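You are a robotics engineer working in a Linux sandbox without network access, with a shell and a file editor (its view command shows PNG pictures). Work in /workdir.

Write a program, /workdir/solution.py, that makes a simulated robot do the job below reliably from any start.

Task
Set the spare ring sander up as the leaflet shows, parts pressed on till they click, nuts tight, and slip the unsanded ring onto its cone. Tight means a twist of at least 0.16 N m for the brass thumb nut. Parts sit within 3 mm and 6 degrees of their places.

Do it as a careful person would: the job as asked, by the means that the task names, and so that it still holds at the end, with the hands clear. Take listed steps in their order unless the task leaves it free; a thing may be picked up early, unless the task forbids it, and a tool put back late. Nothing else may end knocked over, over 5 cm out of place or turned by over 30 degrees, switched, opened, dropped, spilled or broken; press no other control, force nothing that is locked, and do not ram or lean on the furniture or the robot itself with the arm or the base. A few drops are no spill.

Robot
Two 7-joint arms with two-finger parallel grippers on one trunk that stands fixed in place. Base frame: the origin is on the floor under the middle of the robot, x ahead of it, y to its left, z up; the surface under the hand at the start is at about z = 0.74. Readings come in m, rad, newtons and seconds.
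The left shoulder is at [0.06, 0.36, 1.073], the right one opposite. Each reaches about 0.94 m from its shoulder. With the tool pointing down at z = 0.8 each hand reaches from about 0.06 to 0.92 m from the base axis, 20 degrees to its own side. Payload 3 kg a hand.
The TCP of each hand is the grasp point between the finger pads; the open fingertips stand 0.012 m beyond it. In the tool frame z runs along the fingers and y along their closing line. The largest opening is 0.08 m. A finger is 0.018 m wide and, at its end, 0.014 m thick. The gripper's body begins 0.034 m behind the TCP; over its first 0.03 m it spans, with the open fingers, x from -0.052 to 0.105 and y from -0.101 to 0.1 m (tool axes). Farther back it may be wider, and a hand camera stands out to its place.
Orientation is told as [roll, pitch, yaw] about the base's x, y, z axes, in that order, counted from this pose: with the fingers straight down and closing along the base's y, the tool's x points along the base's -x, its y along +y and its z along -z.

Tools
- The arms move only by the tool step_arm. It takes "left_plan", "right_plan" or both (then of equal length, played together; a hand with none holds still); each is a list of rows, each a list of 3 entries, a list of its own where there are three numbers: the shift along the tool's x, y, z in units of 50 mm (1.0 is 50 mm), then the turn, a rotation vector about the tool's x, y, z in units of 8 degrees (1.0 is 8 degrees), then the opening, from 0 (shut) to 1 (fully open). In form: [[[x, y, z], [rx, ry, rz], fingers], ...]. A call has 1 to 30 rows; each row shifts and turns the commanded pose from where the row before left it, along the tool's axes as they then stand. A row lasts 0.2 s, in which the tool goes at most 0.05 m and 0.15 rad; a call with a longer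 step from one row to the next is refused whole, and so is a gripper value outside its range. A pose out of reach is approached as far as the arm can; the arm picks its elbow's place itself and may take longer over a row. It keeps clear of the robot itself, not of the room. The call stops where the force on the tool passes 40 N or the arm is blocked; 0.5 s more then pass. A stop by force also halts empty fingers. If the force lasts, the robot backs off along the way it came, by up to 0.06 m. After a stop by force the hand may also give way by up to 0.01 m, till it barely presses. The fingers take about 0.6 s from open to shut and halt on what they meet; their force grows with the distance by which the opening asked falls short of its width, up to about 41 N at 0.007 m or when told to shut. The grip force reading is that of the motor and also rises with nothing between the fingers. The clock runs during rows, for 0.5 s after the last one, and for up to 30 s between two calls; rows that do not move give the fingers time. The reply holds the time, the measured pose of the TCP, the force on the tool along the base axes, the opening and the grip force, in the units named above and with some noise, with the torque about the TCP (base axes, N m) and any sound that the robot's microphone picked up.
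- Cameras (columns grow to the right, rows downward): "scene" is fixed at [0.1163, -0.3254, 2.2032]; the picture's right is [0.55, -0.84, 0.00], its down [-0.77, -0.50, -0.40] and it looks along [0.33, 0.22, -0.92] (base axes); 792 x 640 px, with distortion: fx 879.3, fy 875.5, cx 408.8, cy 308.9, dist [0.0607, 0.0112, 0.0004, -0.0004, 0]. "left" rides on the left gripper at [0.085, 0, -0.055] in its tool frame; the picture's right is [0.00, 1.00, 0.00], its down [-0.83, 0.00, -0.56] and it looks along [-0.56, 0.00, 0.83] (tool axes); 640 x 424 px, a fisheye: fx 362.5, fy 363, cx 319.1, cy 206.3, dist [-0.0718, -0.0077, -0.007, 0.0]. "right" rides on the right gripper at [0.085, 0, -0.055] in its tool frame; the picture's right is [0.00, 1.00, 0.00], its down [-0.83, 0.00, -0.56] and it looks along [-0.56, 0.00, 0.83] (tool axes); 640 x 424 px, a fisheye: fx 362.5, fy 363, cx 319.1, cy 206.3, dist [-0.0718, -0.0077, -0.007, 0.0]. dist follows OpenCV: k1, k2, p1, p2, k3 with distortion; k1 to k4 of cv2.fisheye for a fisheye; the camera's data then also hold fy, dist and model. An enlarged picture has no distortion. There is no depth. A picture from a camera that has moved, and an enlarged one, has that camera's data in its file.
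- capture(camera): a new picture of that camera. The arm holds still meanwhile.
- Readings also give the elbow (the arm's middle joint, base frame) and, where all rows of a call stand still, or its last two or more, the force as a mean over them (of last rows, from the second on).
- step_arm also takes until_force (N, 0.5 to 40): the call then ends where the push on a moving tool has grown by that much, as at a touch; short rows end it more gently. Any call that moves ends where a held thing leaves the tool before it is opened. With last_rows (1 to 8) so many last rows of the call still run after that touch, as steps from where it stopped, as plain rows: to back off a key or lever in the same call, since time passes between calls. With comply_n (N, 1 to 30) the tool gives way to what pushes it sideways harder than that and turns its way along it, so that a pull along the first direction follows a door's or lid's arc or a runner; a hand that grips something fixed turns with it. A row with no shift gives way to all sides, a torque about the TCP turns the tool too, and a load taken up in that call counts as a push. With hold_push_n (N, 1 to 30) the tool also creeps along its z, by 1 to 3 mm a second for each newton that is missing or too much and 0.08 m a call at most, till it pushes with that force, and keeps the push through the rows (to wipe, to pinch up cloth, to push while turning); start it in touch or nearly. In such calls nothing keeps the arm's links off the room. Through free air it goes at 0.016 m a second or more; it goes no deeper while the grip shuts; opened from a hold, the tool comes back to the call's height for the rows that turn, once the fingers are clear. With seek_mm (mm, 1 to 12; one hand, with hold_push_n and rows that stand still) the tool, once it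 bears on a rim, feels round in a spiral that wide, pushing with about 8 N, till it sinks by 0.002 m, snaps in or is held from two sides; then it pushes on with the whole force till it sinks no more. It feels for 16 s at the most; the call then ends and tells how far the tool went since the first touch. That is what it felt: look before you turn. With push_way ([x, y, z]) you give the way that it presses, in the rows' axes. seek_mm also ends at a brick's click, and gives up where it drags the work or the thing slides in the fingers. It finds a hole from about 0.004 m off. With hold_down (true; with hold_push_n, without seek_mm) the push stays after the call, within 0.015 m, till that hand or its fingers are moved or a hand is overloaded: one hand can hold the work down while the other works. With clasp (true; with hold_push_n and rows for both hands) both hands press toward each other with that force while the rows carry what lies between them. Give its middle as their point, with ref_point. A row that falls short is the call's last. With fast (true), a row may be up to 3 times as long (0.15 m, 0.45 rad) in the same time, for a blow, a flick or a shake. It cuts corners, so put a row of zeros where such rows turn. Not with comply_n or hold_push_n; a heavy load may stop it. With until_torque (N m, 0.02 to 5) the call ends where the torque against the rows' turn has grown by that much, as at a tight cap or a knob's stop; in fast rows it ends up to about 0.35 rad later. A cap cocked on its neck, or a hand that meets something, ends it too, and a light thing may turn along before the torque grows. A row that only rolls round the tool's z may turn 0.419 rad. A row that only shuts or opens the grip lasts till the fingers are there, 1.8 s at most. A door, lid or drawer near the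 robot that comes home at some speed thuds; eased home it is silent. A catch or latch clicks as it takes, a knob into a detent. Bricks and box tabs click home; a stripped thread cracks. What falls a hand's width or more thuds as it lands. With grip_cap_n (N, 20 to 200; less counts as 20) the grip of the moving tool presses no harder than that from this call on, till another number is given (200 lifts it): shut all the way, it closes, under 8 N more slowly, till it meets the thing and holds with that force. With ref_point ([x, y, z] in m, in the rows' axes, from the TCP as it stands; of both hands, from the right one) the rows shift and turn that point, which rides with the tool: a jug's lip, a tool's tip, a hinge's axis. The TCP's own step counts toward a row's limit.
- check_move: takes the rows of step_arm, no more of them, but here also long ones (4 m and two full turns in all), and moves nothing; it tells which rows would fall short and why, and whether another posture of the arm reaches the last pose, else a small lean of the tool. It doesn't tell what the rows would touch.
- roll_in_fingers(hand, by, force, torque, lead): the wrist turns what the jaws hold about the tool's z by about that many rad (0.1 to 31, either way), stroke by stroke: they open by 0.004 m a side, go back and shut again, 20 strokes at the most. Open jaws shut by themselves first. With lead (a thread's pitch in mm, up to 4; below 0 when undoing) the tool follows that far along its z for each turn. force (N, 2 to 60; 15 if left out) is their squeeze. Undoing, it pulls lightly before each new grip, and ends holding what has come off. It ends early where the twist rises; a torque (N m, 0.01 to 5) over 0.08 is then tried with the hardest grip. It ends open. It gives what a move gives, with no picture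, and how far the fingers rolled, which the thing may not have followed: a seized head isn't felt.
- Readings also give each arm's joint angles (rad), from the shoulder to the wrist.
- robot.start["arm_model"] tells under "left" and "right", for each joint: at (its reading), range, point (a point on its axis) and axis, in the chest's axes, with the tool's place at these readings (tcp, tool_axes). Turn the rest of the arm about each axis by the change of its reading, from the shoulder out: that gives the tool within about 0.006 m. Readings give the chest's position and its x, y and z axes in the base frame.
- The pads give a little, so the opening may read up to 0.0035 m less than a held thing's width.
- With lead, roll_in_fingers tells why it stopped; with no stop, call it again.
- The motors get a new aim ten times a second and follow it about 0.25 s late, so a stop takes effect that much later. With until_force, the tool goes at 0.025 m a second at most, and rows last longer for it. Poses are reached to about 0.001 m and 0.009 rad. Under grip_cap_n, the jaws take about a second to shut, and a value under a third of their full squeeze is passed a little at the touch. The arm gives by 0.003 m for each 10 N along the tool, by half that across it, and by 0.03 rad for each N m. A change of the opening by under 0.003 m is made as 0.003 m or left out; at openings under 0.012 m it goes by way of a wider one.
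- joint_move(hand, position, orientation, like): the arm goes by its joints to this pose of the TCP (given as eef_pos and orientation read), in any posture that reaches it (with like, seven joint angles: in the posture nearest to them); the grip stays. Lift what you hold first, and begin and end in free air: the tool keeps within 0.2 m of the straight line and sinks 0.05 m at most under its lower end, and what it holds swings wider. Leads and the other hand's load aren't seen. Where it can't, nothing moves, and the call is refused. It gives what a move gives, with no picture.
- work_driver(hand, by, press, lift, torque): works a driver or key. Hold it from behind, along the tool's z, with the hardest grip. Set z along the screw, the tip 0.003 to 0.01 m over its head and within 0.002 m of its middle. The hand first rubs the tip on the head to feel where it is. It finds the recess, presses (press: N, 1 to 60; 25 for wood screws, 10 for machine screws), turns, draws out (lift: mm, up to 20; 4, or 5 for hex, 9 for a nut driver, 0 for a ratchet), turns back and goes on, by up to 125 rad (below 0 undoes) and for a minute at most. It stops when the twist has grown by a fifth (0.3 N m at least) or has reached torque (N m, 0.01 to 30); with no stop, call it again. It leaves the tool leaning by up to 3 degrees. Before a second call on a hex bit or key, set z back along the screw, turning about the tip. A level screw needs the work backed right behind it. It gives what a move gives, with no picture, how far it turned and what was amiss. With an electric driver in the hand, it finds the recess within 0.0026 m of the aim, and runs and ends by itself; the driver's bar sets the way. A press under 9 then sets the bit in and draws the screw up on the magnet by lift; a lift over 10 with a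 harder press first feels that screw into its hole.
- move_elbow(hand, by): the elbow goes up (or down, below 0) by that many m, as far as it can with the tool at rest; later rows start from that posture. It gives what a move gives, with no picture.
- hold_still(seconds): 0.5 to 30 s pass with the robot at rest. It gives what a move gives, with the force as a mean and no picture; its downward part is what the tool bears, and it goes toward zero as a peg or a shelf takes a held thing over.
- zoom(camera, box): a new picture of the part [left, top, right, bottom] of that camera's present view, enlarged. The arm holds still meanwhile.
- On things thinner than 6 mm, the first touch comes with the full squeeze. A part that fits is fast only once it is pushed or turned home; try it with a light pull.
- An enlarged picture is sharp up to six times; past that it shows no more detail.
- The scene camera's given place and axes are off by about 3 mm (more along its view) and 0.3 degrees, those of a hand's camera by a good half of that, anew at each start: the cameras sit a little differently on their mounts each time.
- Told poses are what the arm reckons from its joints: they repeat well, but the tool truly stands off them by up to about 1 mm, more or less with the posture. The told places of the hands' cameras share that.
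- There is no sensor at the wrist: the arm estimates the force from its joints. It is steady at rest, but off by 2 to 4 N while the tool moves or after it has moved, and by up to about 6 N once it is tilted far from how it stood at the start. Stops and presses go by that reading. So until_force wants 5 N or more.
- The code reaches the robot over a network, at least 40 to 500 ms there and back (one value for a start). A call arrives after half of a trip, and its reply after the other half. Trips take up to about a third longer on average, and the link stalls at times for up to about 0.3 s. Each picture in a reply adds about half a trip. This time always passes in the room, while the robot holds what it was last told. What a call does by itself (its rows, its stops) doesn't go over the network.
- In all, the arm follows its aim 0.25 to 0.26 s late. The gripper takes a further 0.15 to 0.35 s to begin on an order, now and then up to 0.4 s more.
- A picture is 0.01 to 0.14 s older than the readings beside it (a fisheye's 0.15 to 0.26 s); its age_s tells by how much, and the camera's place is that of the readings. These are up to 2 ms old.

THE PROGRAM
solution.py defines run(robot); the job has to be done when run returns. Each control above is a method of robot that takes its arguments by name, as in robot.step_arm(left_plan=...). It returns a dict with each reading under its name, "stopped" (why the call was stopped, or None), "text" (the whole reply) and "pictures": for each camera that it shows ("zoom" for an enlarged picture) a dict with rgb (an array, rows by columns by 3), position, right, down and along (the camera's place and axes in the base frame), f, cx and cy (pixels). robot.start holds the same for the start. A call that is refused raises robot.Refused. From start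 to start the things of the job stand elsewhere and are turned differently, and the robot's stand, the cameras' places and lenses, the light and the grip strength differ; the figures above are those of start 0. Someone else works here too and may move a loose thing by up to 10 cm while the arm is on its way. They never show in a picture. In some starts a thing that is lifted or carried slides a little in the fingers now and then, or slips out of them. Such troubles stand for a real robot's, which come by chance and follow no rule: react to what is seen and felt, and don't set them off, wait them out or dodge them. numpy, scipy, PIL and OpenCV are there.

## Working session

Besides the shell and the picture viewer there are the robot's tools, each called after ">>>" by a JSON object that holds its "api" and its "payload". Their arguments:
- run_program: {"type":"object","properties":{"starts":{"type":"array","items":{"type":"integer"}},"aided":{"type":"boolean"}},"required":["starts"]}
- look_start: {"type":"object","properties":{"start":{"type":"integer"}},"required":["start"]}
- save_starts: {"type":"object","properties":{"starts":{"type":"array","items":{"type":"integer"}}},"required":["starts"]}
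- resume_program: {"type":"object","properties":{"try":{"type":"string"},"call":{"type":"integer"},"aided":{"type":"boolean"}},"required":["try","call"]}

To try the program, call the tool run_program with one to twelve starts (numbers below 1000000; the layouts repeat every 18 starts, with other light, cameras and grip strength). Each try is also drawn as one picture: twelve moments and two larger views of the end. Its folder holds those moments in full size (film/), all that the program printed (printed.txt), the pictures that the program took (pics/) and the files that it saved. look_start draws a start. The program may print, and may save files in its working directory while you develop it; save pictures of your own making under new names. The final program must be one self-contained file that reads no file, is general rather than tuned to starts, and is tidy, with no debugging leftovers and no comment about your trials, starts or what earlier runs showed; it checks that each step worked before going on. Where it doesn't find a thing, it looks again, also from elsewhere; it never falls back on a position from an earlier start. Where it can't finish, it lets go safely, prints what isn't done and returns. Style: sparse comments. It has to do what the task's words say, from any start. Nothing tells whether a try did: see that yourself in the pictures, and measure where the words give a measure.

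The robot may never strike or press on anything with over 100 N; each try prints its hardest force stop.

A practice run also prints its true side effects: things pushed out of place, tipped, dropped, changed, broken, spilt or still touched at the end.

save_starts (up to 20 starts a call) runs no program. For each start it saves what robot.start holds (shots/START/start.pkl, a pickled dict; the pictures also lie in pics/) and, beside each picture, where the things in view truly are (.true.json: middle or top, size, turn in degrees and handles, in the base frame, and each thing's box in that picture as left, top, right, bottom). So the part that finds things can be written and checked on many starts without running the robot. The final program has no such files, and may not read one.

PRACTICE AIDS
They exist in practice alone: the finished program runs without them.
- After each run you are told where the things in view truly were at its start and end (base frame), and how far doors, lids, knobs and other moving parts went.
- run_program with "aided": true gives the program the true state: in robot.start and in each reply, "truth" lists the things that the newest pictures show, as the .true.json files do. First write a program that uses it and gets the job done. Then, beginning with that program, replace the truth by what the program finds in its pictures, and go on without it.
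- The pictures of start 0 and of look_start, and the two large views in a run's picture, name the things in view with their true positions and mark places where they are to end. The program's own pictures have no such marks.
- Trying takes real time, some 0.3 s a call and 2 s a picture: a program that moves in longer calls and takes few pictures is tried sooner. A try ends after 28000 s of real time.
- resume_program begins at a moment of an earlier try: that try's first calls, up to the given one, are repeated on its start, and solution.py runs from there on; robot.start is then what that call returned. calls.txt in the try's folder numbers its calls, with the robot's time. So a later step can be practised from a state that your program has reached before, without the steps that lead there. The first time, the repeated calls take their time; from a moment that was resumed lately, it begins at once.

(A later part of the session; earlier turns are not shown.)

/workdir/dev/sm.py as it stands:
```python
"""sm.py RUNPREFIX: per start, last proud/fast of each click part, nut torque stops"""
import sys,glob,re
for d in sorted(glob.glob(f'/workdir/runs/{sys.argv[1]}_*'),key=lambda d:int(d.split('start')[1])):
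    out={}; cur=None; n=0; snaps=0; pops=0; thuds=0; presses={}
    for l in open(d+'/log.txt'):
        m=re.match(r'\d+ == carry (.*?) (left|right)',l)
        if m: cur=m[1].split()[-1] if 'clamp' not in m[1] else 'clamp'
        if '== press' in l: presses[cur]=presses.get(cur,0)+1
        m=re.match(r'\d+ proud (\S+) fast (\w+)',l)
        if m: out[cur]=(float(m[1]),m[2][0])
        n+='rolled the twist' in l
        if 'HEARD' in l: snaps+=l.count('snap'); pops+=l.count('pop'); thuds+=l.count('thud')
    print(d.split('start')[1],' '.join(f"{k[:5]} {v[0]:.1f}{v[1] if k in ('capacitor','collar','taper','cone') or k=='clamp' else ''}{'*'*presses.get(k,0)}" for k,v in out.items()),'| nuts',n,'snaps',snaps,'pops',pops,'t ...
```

>>> {"api": "run_program", "payload": {"starts": [54,55,56,57,58,59,60,61,62,63,64,65]}}

```text
start 54: the program ran to its end; ended at 1262 s after 396 calls; force stops 0; side effects: none; picture: runs/026_start54/film.png
truly, at the start (base frame, m): blue dust pan middle [0.694, -0.442, 0.758], turned -9.0 degrees; unsanded ring middle [0.562, -0.33, 0.759], turned 90.0 degrees; steel flange middle [0.562, 0.17, 0.765], turned -90.0 degrees; emery drum middle [0.562, 0.355, 0.774], turned -90.0 degrees; hard felt wheel middle [0.562, 0.23, 0.772], turned -90.0 degrees; steel flange middle [0.562, 0.295, 0.765], turned -90.0 degrees; capacitor cover middle [0.794, 0.223, 0.761], turned 61.0 degrees; steel taper middle [0.562, -0.027, 0.76], turned -118.0 degrees; sandpaper cone middle [0.562, -0.18, 0.761], turned 90.0 degrees; brass clamp ring middle [0.562, -0.275, 0.762], turned -180.0 degrees; black locking collar middle [0.562, 0.105, 0.761], turned 0.0 degrees; black capacitor middle [0.82, 0.389, 0.753], turned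 -22.0 degrees; brass thumb nut middle [0.723, 0.422, 0.748], turned 116.0 degrees; brass thumb nut middle [0.367, 0.169, 0.748], turned 14.0 degrees; leaflet middle [0.939, -0.25, 0.873], turned -87.0 degrees
truly, at the end (base frame, m): blue dust pan middle [0.736, -0.145, 0.758], turned 90.0 degrees; unsanded ring middle [0.737, -0.126, 0.828], turned 156.0 degrees; steel flange middle [0.737, 0.21, 0.828], turned -180.0 degrees; emery drum middle [0.737, 0.181, 0.827], turned 0.0 degrees; hard felt wheel middle [0.737, 0.198, 0.828], turned 0.0 degrees; steel flange middle [0.737, 0.166, 0.827], turned 180.0 degrees; capacitor cover middle [0.737, 0.05, 0.923], turned 90.0 degrees; steel taper middle [0.737, -0.116, 0.828], turned 171.0 degrees; sandpaper cone middle [0.737, -0.139, 0.828], turned 16.0 degrees; brass clamp ring middle [0.737, -0.106, 0.828], turned 174.0 degrees; black locking collar middle [0.737, 0.224, 0.828], turned -180.0 degrees; black capacitor middle [0.737, 0.05, 0.919], turned 91.0 degrees; brass thumb nut middle [0.737, 0.087, 0.952], turned -82.0 degrees; brass thumb nut middle [0.737, 0.013, 0.952], turned -93.0 degrees; large plain band middle [0.552, 0.624, 0.745], turned -50.0 degrees
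The sander is set up and the ring is on its cone.

start 55: the program ran to its end; ended at 1308 s after 473 calls; force stops 0; side effects: none; picture: runs/026_start55/film.png
truly, at the start (base frame, m): blue dust pan middle [0.734, -0.635, 0.758], turned 124.0 degrees; unsanded ring middle [0.562, -0.63, 0.759], turned 90.0 degrees; steel flange middle [0.562, -0.13, 0.765], turned -90.0 degrees; emery drum middle [0.562, 0.055, 0.774], turned -90.0 degrees; hard felt wheel middle [0.562, -0.07, 0.772], turned -90.0 degrees; steel flange middle [0.562, -0.005, 0.765], turned -90.0 degrees; capacitor cover middle [0.83, -0.084, 0.761], turned 24.0 degrees; steel taper middle [0.562, -0.327, 0.76], turned -118.0 degrees; sandpaper cone middle [0.562, -0.48, 0.761], turned 90.0 degrees; brass clamp ring middle [0.562, -0.575, 0.762], turned -180.0 degrees; black locking collar middle [0.562, -0.195, 0.761], turned 0.0 degrees; black capacitor middle [0.867, 0.204, 0.753], turned 113.0 degrees; brass thumb nut middle [0.847, 0.032, 0.748], turned 73.0 degrees; brass thumb nut middle [0.414, -0.279, 0.748], turned 17.0 degrees
truly, at the end (base frame, m): blue dust pan middle [0.737, -0.445, 0.758], turned 90.0 degrees; unsanded ring middle [0.737, -0.426, 0.827], turned 92.0 degrees; steel flange middle [0.737, -0.09, 0.828], turned -180.0 degrees; emery drum middle [0.737, -0.119, 0.827], turned -180.0 degrees; hard felt wheel middle [0.737, -0.102, 0.828], turned -180.0 degrees; steel flange middle [0.737, -0.134, 0.827], turned -180.0 degrees; capacitor cover middle [0.736, -0.25, 0.923], turned -90.0 degrees; steel taper middle [0.737, -0.416, 0.828], turned 0.0 degrees; sandpaper cone middle [0.737, -0.439, 0.828], turned 36.0 degrees; brass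 clamp ring middle [0.737, -0.406, 0.828], turned 90.0 degrees; black locking collar middle [0.737, -0.076, 0.828], turned 180.0 degrees; black capacitor middle [0.737, -0.25, 0.918], turned -89.0 degrees; brass thumb nut middle [0.737, -0.287, 0.952], turned 146.0 degrees; brass thumb nut middle [0.737, -0.213, 0.952], turned -87.0 degrees; largest beaded band middle [0.554, 0.466, 0.747], turned -111.0 degrees
capacitor: it is not where it was
capacitor: it slipped out of the fingers
The sander is set up and the ring is on its cone.

start 56: the program ran to its end; ended at 1817 s after 629 calls; force stops 0; side effects: none; picture: runs/026_start56/film.png
truly, at the start (base frame, m): blue dust pan middle [0.77, -0.367, 0.758], turned 77.0 degrees; unsanded ring middle [0.612, -0.28, 0.759], turned 90.0 degrees; steel flange middle [0.612, 0.22, 0.765], turned -90.0 degrees; emery drum middle [0.612, 0.405, 0.774], turned -90.0 degrees; hard felt wheel middle [0.612, 0.28, 0.772], turned -90.0 degrees; steel flange middle [0.612, 0.345, 0.765], turned -90.0 degrees; capacitor cover middle [0.457, 0.301, 0.761], turned 73.0 degrees; steel taper middle [0.612, 0.023, 0.76], turned -118.0 degrees; sandpaper cone middle [0.612, -0.13, 0.761], turned 90.0 degrees; brass clamp ring middle [0.612, -0.225, 0.762], turned -180.0 degrees; black locking collar middle [0.612, 0.155, 0.761], turned 0.0 degrees; brass thumb nut middle [0.722, 0.213, 0.748], turned -177.0 degrees; brass thumb nut middle [0.648, 0.494, 0.748], turned 1.0 degrees
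truly, at the end (base frame, m): 
thumb nut: it slipped out of the fingers
thumb nut: it slipped out of the fingers
Stopped: the thumb nut could not be fitted
Not done: thumb nut, thumb nut, flange, emery drum, felt wheel, flange, locking collar, dust pan, steel taper, sandpaper cone, clamp ring, unsanded ring

start 57: the program ran to its end; ended at 1173 s after 409 calls; force stops 0; side effects: none; picture: runs/026_start57/film.png
truly, at the start (base frame, m): blue dust pan middle [0.747, -0.48, 0.758], turned -98.0 degrees; unsanded ring middle [0.612, -0.43, 0.759], turned 90.0 degrees; steel flange middle [0.612, 0.07, 0.765], turned -90.0 degrees; emery drum middle [0.612, 0.255, 0.774], turned -90.0 degrees; hard felt wheel middle [0.612, 0.13, 0.772], turned -90.0 degrees; steel flange middle [0.612, 0.195, 0.765], turned -90.0 degrees; capacitor cover middle [0.638, 0.372, 0.761], turned 38.0 degrees; steel taper middle [0.612, -0.127, 0.76], turned -118.0 degrees; sandpaper cone middle [0.612, -0.28, 0.761], turned 90.0 degrees; brass clamp ring middle [0.612, -0.375, 0.762], turned -180.0 degrees; black locking collar middle [0.612, 0.005, 0.761], turned 0.0 degrees; black capacitor middle [0.695, 0.138, 0.753], turned -176.0 degrees; brass thumb nut middle [0.917, 0.167, 0.748], turned 8.0 degrees; brass thumb nut middle [0.485, 0.186, 0.748], turned 68.0 degrees
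truly, at the end (base frame, m): blue dust pan middle [0.787, -0.244, 0.758], turned -90.0 degrees; unsanded ring middle [0.787, -0.225, 0.828], turned -132.0 degrees; steel flange middle [0.787, 0.11, 0.828], turned 0.0 degrees; emery drum middle [0.787, 0.081, 0.828], turned -180.0 degrees; hard felt wheel middle [0.787, 0.098, 0.828], turned -180.0 degrees; steel flange middle [0.787, 0.066, 0.828], turned 0.0 degrees; capacitor cover middle [0.787, -0.05, 0.923], turned 89.0 degrees; steel taper middle [0.787, -0.216, 0.828], turned 3.0 degrees; sandpaper cone middle [0.787, -0.239, 0.828], turned 164.0 degrees; brass clamp ring middle [0.787, -0.206, 0.828], turned 9.0 degrees; black locking collar middle [0.787, 0.124, 0.828], turned -180.0 degrees; black capacitor middle [0.787, -0.05, 0.918], turned 91.0 degrees; brass thumb nut middle [0.787, -0.013, 0.952], turned 59.0 degrees; brass thumb nut middle [0.787, -0.087, 0.952], turned -48.0 degrees
The sander is set up and the ring is on its cone.

start 58: the program ran to its end; ended at 1211 s after 404 calls; force stops 0; side effects: none; picture: runs/026_start58/film.png
truly, at the start (base frame, m): blue dust pan middle [0.757, -0.39, 0.758], turned -5.0 degrees; unsanded ring middle [0.612, -0.43, 0.759], turned 90.0 degrees; steel flange middle [0.612, 0.07, 0.765], turned -90.0 degrees; emery drum middle [0.612, 0.255, 0.774], turned -90.0 degrees; hard felt wheel middle [0.612, 0.13, 0.772], turned -90.0 degrees; steel flange middle [0.612, 0.195, 0.765], turned -90.0 degrees; capacitor cover middle [0.811, 0.309, 0.761], turned -33.0 degrees; steel taper middle [0.612, -0.127, 0.76], turned -118.0 degrees; sandpaper cone middle [0.612, -0.28, 0.761], turned 90.0 degrees; brass clamp ring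 middle [0.612, -0.375, 0.762], turned -180.0 degrees; black locking collar middle [0.612, 0.005, 0.761], turned 0.0 degrees; black capacitor middle [0.6, 0.387, 0.753], turned 138.0 degrees; brass thumb nut middle [0.907, 0.151, 0.748], turned 106.0 degrees; brass thumb nut middle [0.767, 0.174, 0.748], turned 157.0 degrees; largest turquoise ring middle [0.662, 0.498, 0.746], turned -66.0 degrees; large plain band middle [0.602, 0.524, 0.745], turned -50.0 degrees
truly, at the end (base frame, m): blue dust pan middle [0.787, -0.245, 0.758], turned 90.0 degrees; unsanded ring middle [0.787, -0.226, 0.828], turned 117.0 degrees; steel flange middle [0.787, 0.11, 0.828], turned 0.0 degrees; emery drum middle [0.787, 0.081, 0.828], turned 0.0 degrees; hard felt wheel middle [0.787, 0.098, 0.828], turned 0.0 degrees; steel flange middle [0.787, 0.066, 0.828], turned -180.0 degrees; capacitor cover middle [0.788, -0.051, 0.923], turned -90.0 degrees; steel taper middle [0.787, -0.216, 0.828], turned 176.0 degrees; sandpaper cone middle [0.787, -0.239, 0.828], turned 6.0 degrees; brass clamp ring middle [0.787, -0.206, 0.828], turned 174.0 degrees; black locking collar middle [0.787, 0.124, 0.828], turned 0.0 degrees; black capacitor middle [0.787, -0.05, 0.918], turned 91.0 degrees; brass thumb nut middle [0.787, -0.087, 0.952], turned 85.0 degrees; brass thumb nut middle [0.787, -0.013, 0.952], turned -143.0 degrees
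The sander is set up and the ring is on its cone.

start 59: the program ran to its end; ended at 1236 s after 408 calls; force stops 0; side effects: none; picture: runs/026_start59/film.png
truly, at the start (base frame, m): blue dust pan middle [0.626, -0.516, 0.758], turned -54.0 degrees; unsanded ring middle [0.562, -0.38, 0.759], turned 90.0 degrees; steel flange middle [0.562, 0.12, 0.765], turned -90.0 degrees; emery drum middle [0.562, 0.305, 0.774], turned -90.0 degrees; hard felt wheel middle [0.562, 0.18, 0.772], turned -90.0 degrees; steel flange middle [0.562, 0.245, 0.765], turned -90.0 degrees; capacitor cover middle [0.79, 0.275, 0.761], turned 60.0 degrees; steel taper middle [0.562, -0.077, 0.76], turned -118.0 degrees; sandpaper cone middle [0.562, -0.23, 0.761], turned 90.0 degrees; brass clamp ring middle [0.562, -0.325, 0.762], turned -180.0 degrees; black locking collar middle [0.562, 0.055, 0.761], turned 0.0 degrees; black capacitor middle [0.773, 0.436, 0.753], turned -154.0 degrees; brass thumb nut middle [0.634, 0.275, 0.748], turned 13.0 degrees; brass thumb nut middle [0.693, 0.329, 0.748], turned 163.0 degrees; leaflet middle [0.921, -0.255, 0.873], turned -92.0 degrees
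truly, at the end (base frame, m): blue dust pan middle [0.737, -0.194, 0.758], turned 90.0 degrees; unsanded ring middle [0.737, -0.175, 0.828], turned 1.0 degrees; steel flange middle [0.737, 0.16, 0.828], turned 0.0 degrees; emery drum middle [0.737, 0.131, 0.828], turned 180.0 degrees; hard felt wheel middle [0.737, 0.148, 0.828], turned 0.0 degrees; steel flange middle [0.737, 0.116, 0.827], turned 180.0 degrees; capacitor cover middle [0.737, 0.0, 0.923], turned 90.0 degrees; steel taper middle [0.737, -0.166, 0.828], turned 178.0 degrees; sandpaper cone middle [0.737, -0.189, 0.828], turned 179.0 degrees; brass clamp ring middle [0.737, -0.156, 0.828], turned 179.0 degrees; black locking collar middle [0.737, 0.174, 0.828], turned -180.0 degrees; black capacitor middle [0.737, 0.0, 0.918], turned 90.0 degrees; brass thumb nut middle [0.737, -0.037, 0.952], turned 23.0 degrees; brass thumb nut middle [0.737, 0.037, 0.952], turned 120.0 degrees; large plain band middle [0.552, 0.574, 0.745], turned -50.0 degrees; medium plain band middle [0.554, 0.643, 0.745], turned -46.0 degrees
The sander is set up and the ring is on its cone.

start 60: the program ran to its end; ended at 1461 s after 433 calls; force stops 0; side effects: none; picture: runs/026_start60/film.png
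truly, at the start (base frame, m): blue dust pan middle [0.764, -0.341, 0.758], turned -103.0 degrees; unsanded ring middle [0.612, -0.33, 0.759], turned 90.0 degrees; steel flange middle [0.612, 0.17, 0.765], turned -90.0 degrees; emery drum middle [0.612, 0.355, 0.774], turned -90.0 degrees; hard felt wheel middle [0.612, 0.23, 0.772], turned -90.0 degrees; steel flange middle [0.612, 0.295, 0.765], turned -90.0 degrees; capacitor cover middle [0.787, 0.269, 0.761], turned -16.0 degrees; steel taper middle [0.612, -0.027, 0.76], turned -118.0 degrees; sandpaper cone middle [0.612, -0.18, 0.761], turned 90.0 degrees; brass clamp ring middle [0.612, -0.275, 0.762], turned -180.0 degrees; black locking collar middle [0.612, 0.105, 0.761], turned 0.0 degrees; black capacitor middle [0.682, 0.21, 0.753], turned -3.0 degrees; brass thumb nut middle [0.498, 0.316, 0.748], turned -90.0 degrees; brass thumb nut middle [0.628, 0.446, 0.748], turned 107.0 degrees
truly, at the end (base frame, m): blue dust pan middle [0.787, -0.146, 0.758], turned -90.0 degrees; unsanded ring middle [0.787, -0.126, 0.828], turned -116.0 degrees; steel flange middle [0.787, 0.21, 0.828], turned 0.0 degrees; emery drum middle [0.787, 0.181, 0.828], turned 0.0 degrees; hard felt wheel middle [0.787, 0.198, 0.828], turned -180.0 degrees; steel flange middle [0.787, 0.166, 0.828], turned -180.0 degrees; capacitor cover middle [0.786, 0.051, 0.923], turned -90.0 degrees; steel taper middle [0.787, -0.116, 0.828], turned 179.0 degrees; sandpaper cone middle [0.787, -0.139, 0.828], turned 177.0 degrees; brass clamp ring middle [0.787, -0.106, 0.828], turned 13.0 degrees; black locking collar middle [0.787, 0.224, 0.828], turned 0.0 degrees; black capacitor middle [0.787, 0.05, 0.918], turned -90.0 degrees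; brass thumb nut middle [0.787, 0.013, 0.952], turned 116.0 degrees; brass thumb nut middle [0.787, 0.087, 0.952], turned -98.0 degrees
capacitor: it is not where it was
The sander is set up and the ring is on its cone.

start 61: the program ran to its end; ended at 1060 s after 380 calls; force stops 0; side effects: none; picture: runs/026_start61/film.png
truly, at the start (base frame, m): blue dust pan middle [0.651, -0.475, 0.758], turned -164.0 degrees; unsanded ring middle [0.562, -0.33, 0.759], turned 90.0 degrees; steel flange middle [0.562, 0.17, 0.765], turned -90.0 degrees; emery drum middle [0.562, 0.355, 0.774], turned -90.0 degrees; hard felt wheel middle [0.562, 0.23, 0.772], turned -90.0 degrees; steel flange middle [0.562, 0.295, 0.765], turned -90.0 degrees; capacitor cover middle [0.735, 0.466, 0.761], turned -140.0 degrees; steel taper middle [0.562, -0.027, 0.76], turned -118.0 degrees; sandpaper cone middle [0.562, -0.18, 0.761], turned 90.0 degrees; brass clamp ring middle [0.562, -0.275, 0.762], turned -180.0 degrees; black locking collar middle [0.562, 0.105, 0.761], turned 0.0 degrees; black capacitor middle [0.823, 0.303, 0.753], turned -154.0 degrees; brass thumb nut middle [0.738, 0.311, 0.748], turned -46.0 degrees; brass thumb nut middle [0.673, 0.182, 0.748], turned -178.0 degrees; largest turquoise ring middle [0.612, 0.598, 0.746], turned -66.0 degrees; large plain band middle [0.552, 0.624, 0.745], turned -50.0 degrees
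truly, at the end (base frame, m): blue dust pan middle [0.738, -0.146, 0.758], turned -90.0 degrees; unsanded ring middle [0.737, -0.126, 0.828], turned -61.0 degrees; steel flange middle [0.737, 0.21, 0.828], turned -180.0 degrees; emery drum middle [0.737, 0.181, 0.828], turned -180.0 degrees; hard felt wheel middle [0.737, 0.198, 0.828], turned -180.0 degrees; steel flange middle [0.737, 0.166, 0.828], turned -180.0 degrees; capacitor cover middle [0.737, 0.05, 0.923], turned -90.0 degrees; steel taper middle [0.737, -0.116, 0.828], turned 9.0 degrees; sandpaper cone middle [0.737, -0.139, 0.828], turned 4.0 degrees; brass clamp ring middle [0.737, -0.106, 0.828], turned 7.0 degrees; black locking collar middle [0.737, 0.224, 0.828], turned -180.0 degrees; brass thumb nut middle [0.737, 0.087, 0.952], turned -103.0 degrees; brass thumb nut middle [0.737, 0.013, 0.952], turned -161.0 degrees; large plain band middle [0.552, 0.624, 0.745], turned -50.0 degrees
The sander is set up and the ring is on its cone.

start 62: the program ran to its end; ended at 1265 s after 461 calls; force stops 0; side effects: none; picture: runs/026_start62/film.png
truly, at the start (base frame, m): blue dust pan middle [0.744, -0.419, 0.758], turned 24.0 degrees; unsanded ring middle [0.612, -0.33, 0.759], turned 90.0 degrees; steel flange middle [0.612, 0.17, 0.765], turned -90.0 degrees; emery drum middle [0.612, 0.355, 0.774], turned -90.0 degrees; hard felt wheel middle [0.612, 0.23, 0.772], turned -90.0 degrees; steel flange middle [0.612, 0.295, 0.765], turned -90.0 degrees; capacitor cover middle [0.812, 0.277, 0.761], turned 141.0 degrees; steel taper middle [0.612, -0.027, 0.76], turned -118.0 degrees; sandpaper cone middle [0.612, -0.18, 0.761], turned 90.0 degrees; brass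 clamp ring middle [0.612, -0.275, 0.762], turned -180.0 degrees; black locking collar middle [0.612, 0.105, 0.761], turned 0.0 degrees; black capacitor middle [0.866, 0.172, 0.753], turned 148.0 degrees; brass thumb nut middle [0.827, 0.389, 0.748], turned 10.0 degrees; brass thumb nut middle [0.501, 0.282, 0.748], turned 45.0 degrees
truly, at the end (base frame, m): blue dust pan middle [0.788, -0.145, 0.758], turned 90.0 degrees; unsanded ring middle [0.787, -0.126, 0.828], turned 93.0 degrees; steel flange middle [0.787, 0.21, 0.828], turned 0.0 degrees; emery drum middle [0.787, 0.181, 0.828], turned -180.0 degrees; hard felt wheel middle [0.787, 0.198, 0.828], turned 0.0 degrees; steel flange middle [0.787, 0.166, 0.828], turned 0.0 degrees; capacitor cover middle [0.788, 0.051, 0.923], turned 90.0 degrees; steel taper middle [0.787, -0.116, 0.828], turned 180.0 degrees; sandpaper cone middle [0.787, -0.139, 0.828], turned 177.0 degrees; brass clamp ring middle [0.787, -0.106, 0.828], turned 175.0 degrees; black locking collar middle [0.787, 0.224, 0.828], turned -180.0 degrees; black capacitor middle [0.787, 0.05, 0.918], turned 90.0 degrees; brass thumb nut middle [0.787, 0.087, 0.952], turned 155.0 degrees; brass thumb nut middle [0.787, 0.013, 0.952], turned -137.0 degrees
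The sander is set up and the ring is on its cone.

start 63: the program ran to its end; ended at 1811 s after 575 calls; force stops 0; side effects: none; picture: runs/026_start63/film.png
truly, at the start (base frame, m): blue dust pan middle [0.654, -0.452, 0.758], turned -165.0 degrees; unsanded ring middle [0.562, -0.33, 0.759], turned 90.0 degrees; steel flange middle [0.562, 0.17, 0.765], turned -90.0 degrees; emery drum middle [0.562, 0.355, 0.774], turned -90.0 degrees; hard felt wheel middle [0.562, 0.23, 0.772], turned -90.0 degrees; steel flange middle [0.562, 0.295, 0.765], turned -90.0 degrees; capacitor cover middle [0.797, 0.465, 0.761], turned -71.0 degrees; steel taper middle [0.562, -0.027, 0.76], turned -118.0 degrees; sandpaper cone middle [0.562, -0.18, 0.761], turned 90.0 degrees; brass clamp ring middle [0.562, -0.275, 0.762], turned -180.0 degrees; black locking collar middle [0.562, 0.105, 0.761], turned 0.0 degrees; black capacitor middle [0.632, 0.499, 0.753], turned -162.0 degrees; brass thumb nut middle [0.389, 0.194, 0.748], turned -108.0 degrees
truly, at the end (base frame, m): blue dust pan middle [0.737, -0.144, 0.758], turned -90.0 degrees; unsanded ring middle [0.737, -0.126, 0.828], turned 136.0 degrees; steel flange middle [0.737, 0.21, 0.828], turned -180.0 degrees; emery drum middle [0.737, 0.181, 0.828], turned 0.0 degrees; hard felt wheel middle [0.737, 0.198, 0.828], turned -180.0 degrees; steel flange middle [0.737, 0.166, 0.828], turned -180.0 degrees; capacitor cover middle [0.737, 0.05, 0.923], turned -90.0 degrees; steel taper middle [0.737, -0.116, 0.828], turned -180.0 degrees; sandpaper cone middle [0.737, -0.139, 0.828], turned 164.0 degrees; brass clamp ring middle [0.737, -0.106, 0.828], turned 176.0 degrees; black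 locking collar middle [0.737, 0.224, 0.828], turned -180.0 degrees; brass thumb nut middle [0.737, 0.087, 0.952], turned 100.0 degrees; brass thumb nut middle [0.737, 0.013, 0.952], turned -42.0 degrees; large plain band middle [0.552, 0.624, 0.745], turned -50.0 degrees
capacitor: it slipped out of the fingers
The sander is set up and the ring is on its cone.

start 64: the program ran to its end; ended at 1552 s after 477 calls; force stops 0; side effects: none; picture: runs/026_start64/film.png
truly, at the start (base frame, m): blue dust pan middle [0.598, -0.497, 0.758], turned 173.0 degrees; unsanded ring middle [0.612, -0.38, 0.759], turned 90.0 degrees; steel flange middle [0.612, 0.12, 0.765], turned -90.0 degrees; emery drum middle [0.612, 0.305, 0.774], turned -90.0 degrees; hard felt wheel middle [0.612, 0.18, 0.772], turned -90.0 degrees; steel flange middle [0.612, 0.245, 0.765], turned -90.0 degrees; capacitor cover middle [0.795, 0.392, 0.761], turned -139.0 degrees; steel taper middle [0.612, -0.077, 0.76], turned -118.0 degrees; sandpaper cone middle [0.612, -0.23, 0.761], turned 90.0 degrees; brass clamp ring middle [0.612, -0.325, 0.762], turned -180.0 degrees; black locking collar middle [0.612, 0.055, 0.761], turned 0.0 degrees; black capacitor middle [0.873, 0.072, 0.753], turned 166.0 degrees; brass thumb nut middle [0.815, 0.169, 0.748], turned -164.0 degrees; brass thumb nut middle [0.736, -0.096, 0.748], turned 0.0 degrees
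truly, at the end (base frame, m): blue dust pan middle [0.788, -0.195, 0.758], turned -90.0 degrees; unsanded ring middle [0.787, -0.176, 0.828], turned 66.0 degrees; steel flange middle [0.787, 0.16, 0.828], turned 0.0 degrees; emery drum middle [0.787, 0.131, 0.827], turned 180.0 degrees; hard felt wheel middle [0.787, 0.148, 0.827], turned 180.0 degrees; steel flange middle [0.787, 0.116, 0.828], turned 0.0 degrees; capacitor cover middle [0.787, 0.0, 0.923], turned 90.0 degrees; steel taper middle [0.787, -0.166, 0.828], turned 0.0 degrees; sandpaper cone middle [0.787, -0.189, 0.828], turned 178.0 degrees; brass clamp ring middle [0.787, -0.156, 0.828], turned 16.0 degrees; black locking collar middle [0.787, 0.174, 0.828], turned -180.0 degrees; brass thumb nut middle [0.787, -0.037, 0.952], turned -59.0 degrees; brass thumb nut middle [0.787, 0.037, 0.952], turned -123.0 degrees
The sander is set up and the ring is on its cone.

start 65: the program ran to its end; ended at 1292 s after 446 calls; force stops 0; side effects: none; picture: runs/026_start65/film.png
truly, at the start (base frame, m): blue dust pan middle [0.661, -0.421, 0.758], turned 71.0 degrees; unsanded ring middle [0.612, -0.28, 0.759], turned 90.0 degrees; steel flange middle [0.612, 0.22, 0.765], turned -90.0 degrees; emery drum middle [0.612, 0.405, 0.774], turned -90.0 degrees; hard felt wheel middle [0.612, 0.28, 0.772], turned -90.0 degrees; steel flange middle [0.612, 0.345, 0.765], turned -90.0 degrees; capacitor cover middle [0.849, 0.43, 0.761], turned 175.0 degrees; steel taper middle [0.612, 0.023, 0.76], turned -118.0 degrees; sandpaper cone middle [0.612, -0.13, 0.761], turned 90.0 degrees; brass clamp ring middle [0.612, -0.225, 0.762], turned -180.0 degrees; black locking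 collar middle [0.612, 0.155, 0.761], turned 0.0 degrees; black capacitor middle [0.812, 0.233, 0.753], turned -109.0 degrees; brass thumb nut middle [0.461, 0.263, 0.748], turned -90.0 degrees; brass thumb nut middle [0.731, 0.322, 0.748], turned 125.0 degrees
truly, at the end (base frame, m): blue dust pan middle [0.788, -0.094, 0.758], turned -90.0 degrees; unsanded ring middle [0.787, -0.076, 0.828], turned 83.0 degrees; steel flange middle [0.787, 0.26, 0.828], turned -180.0 degrees; emery drum middle [0.787, 0.231, 0.828], turned -180.0 degrees; hard felt wheel middle [0.787, 0.248, 0.828], turned -180.0 degrees; steel flange middle [0.787, 0.216, 0.827], turned 0.0 degrees; capacitor cover middle [0.786, 0.102, 0.923], turned 90.0 degrees; steel taper middle [0.787, -0.066, 0.828], turned 175.0 degrees; sandpaper cone middle [0.787, -0.089, 0.828], turned 177.0 degrees; brass clamp ring middle [0.787, -0.056, 0.828], turned 157.0 degrees; black locking collar middle [0.787, 0.274, 0.828], turned 0.0 degrees; black capacitor middle [0.787, 0.1, 0.919], turned 90.0 degrees; brass thumb nut middle [0.787, 0.063, 0.952], turned 119.0 degrees; brass thumb nut middle [0.787, 0.137, 0.952], turned -139.0 degrees
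The sander is set up and the ring is on its cone.
```

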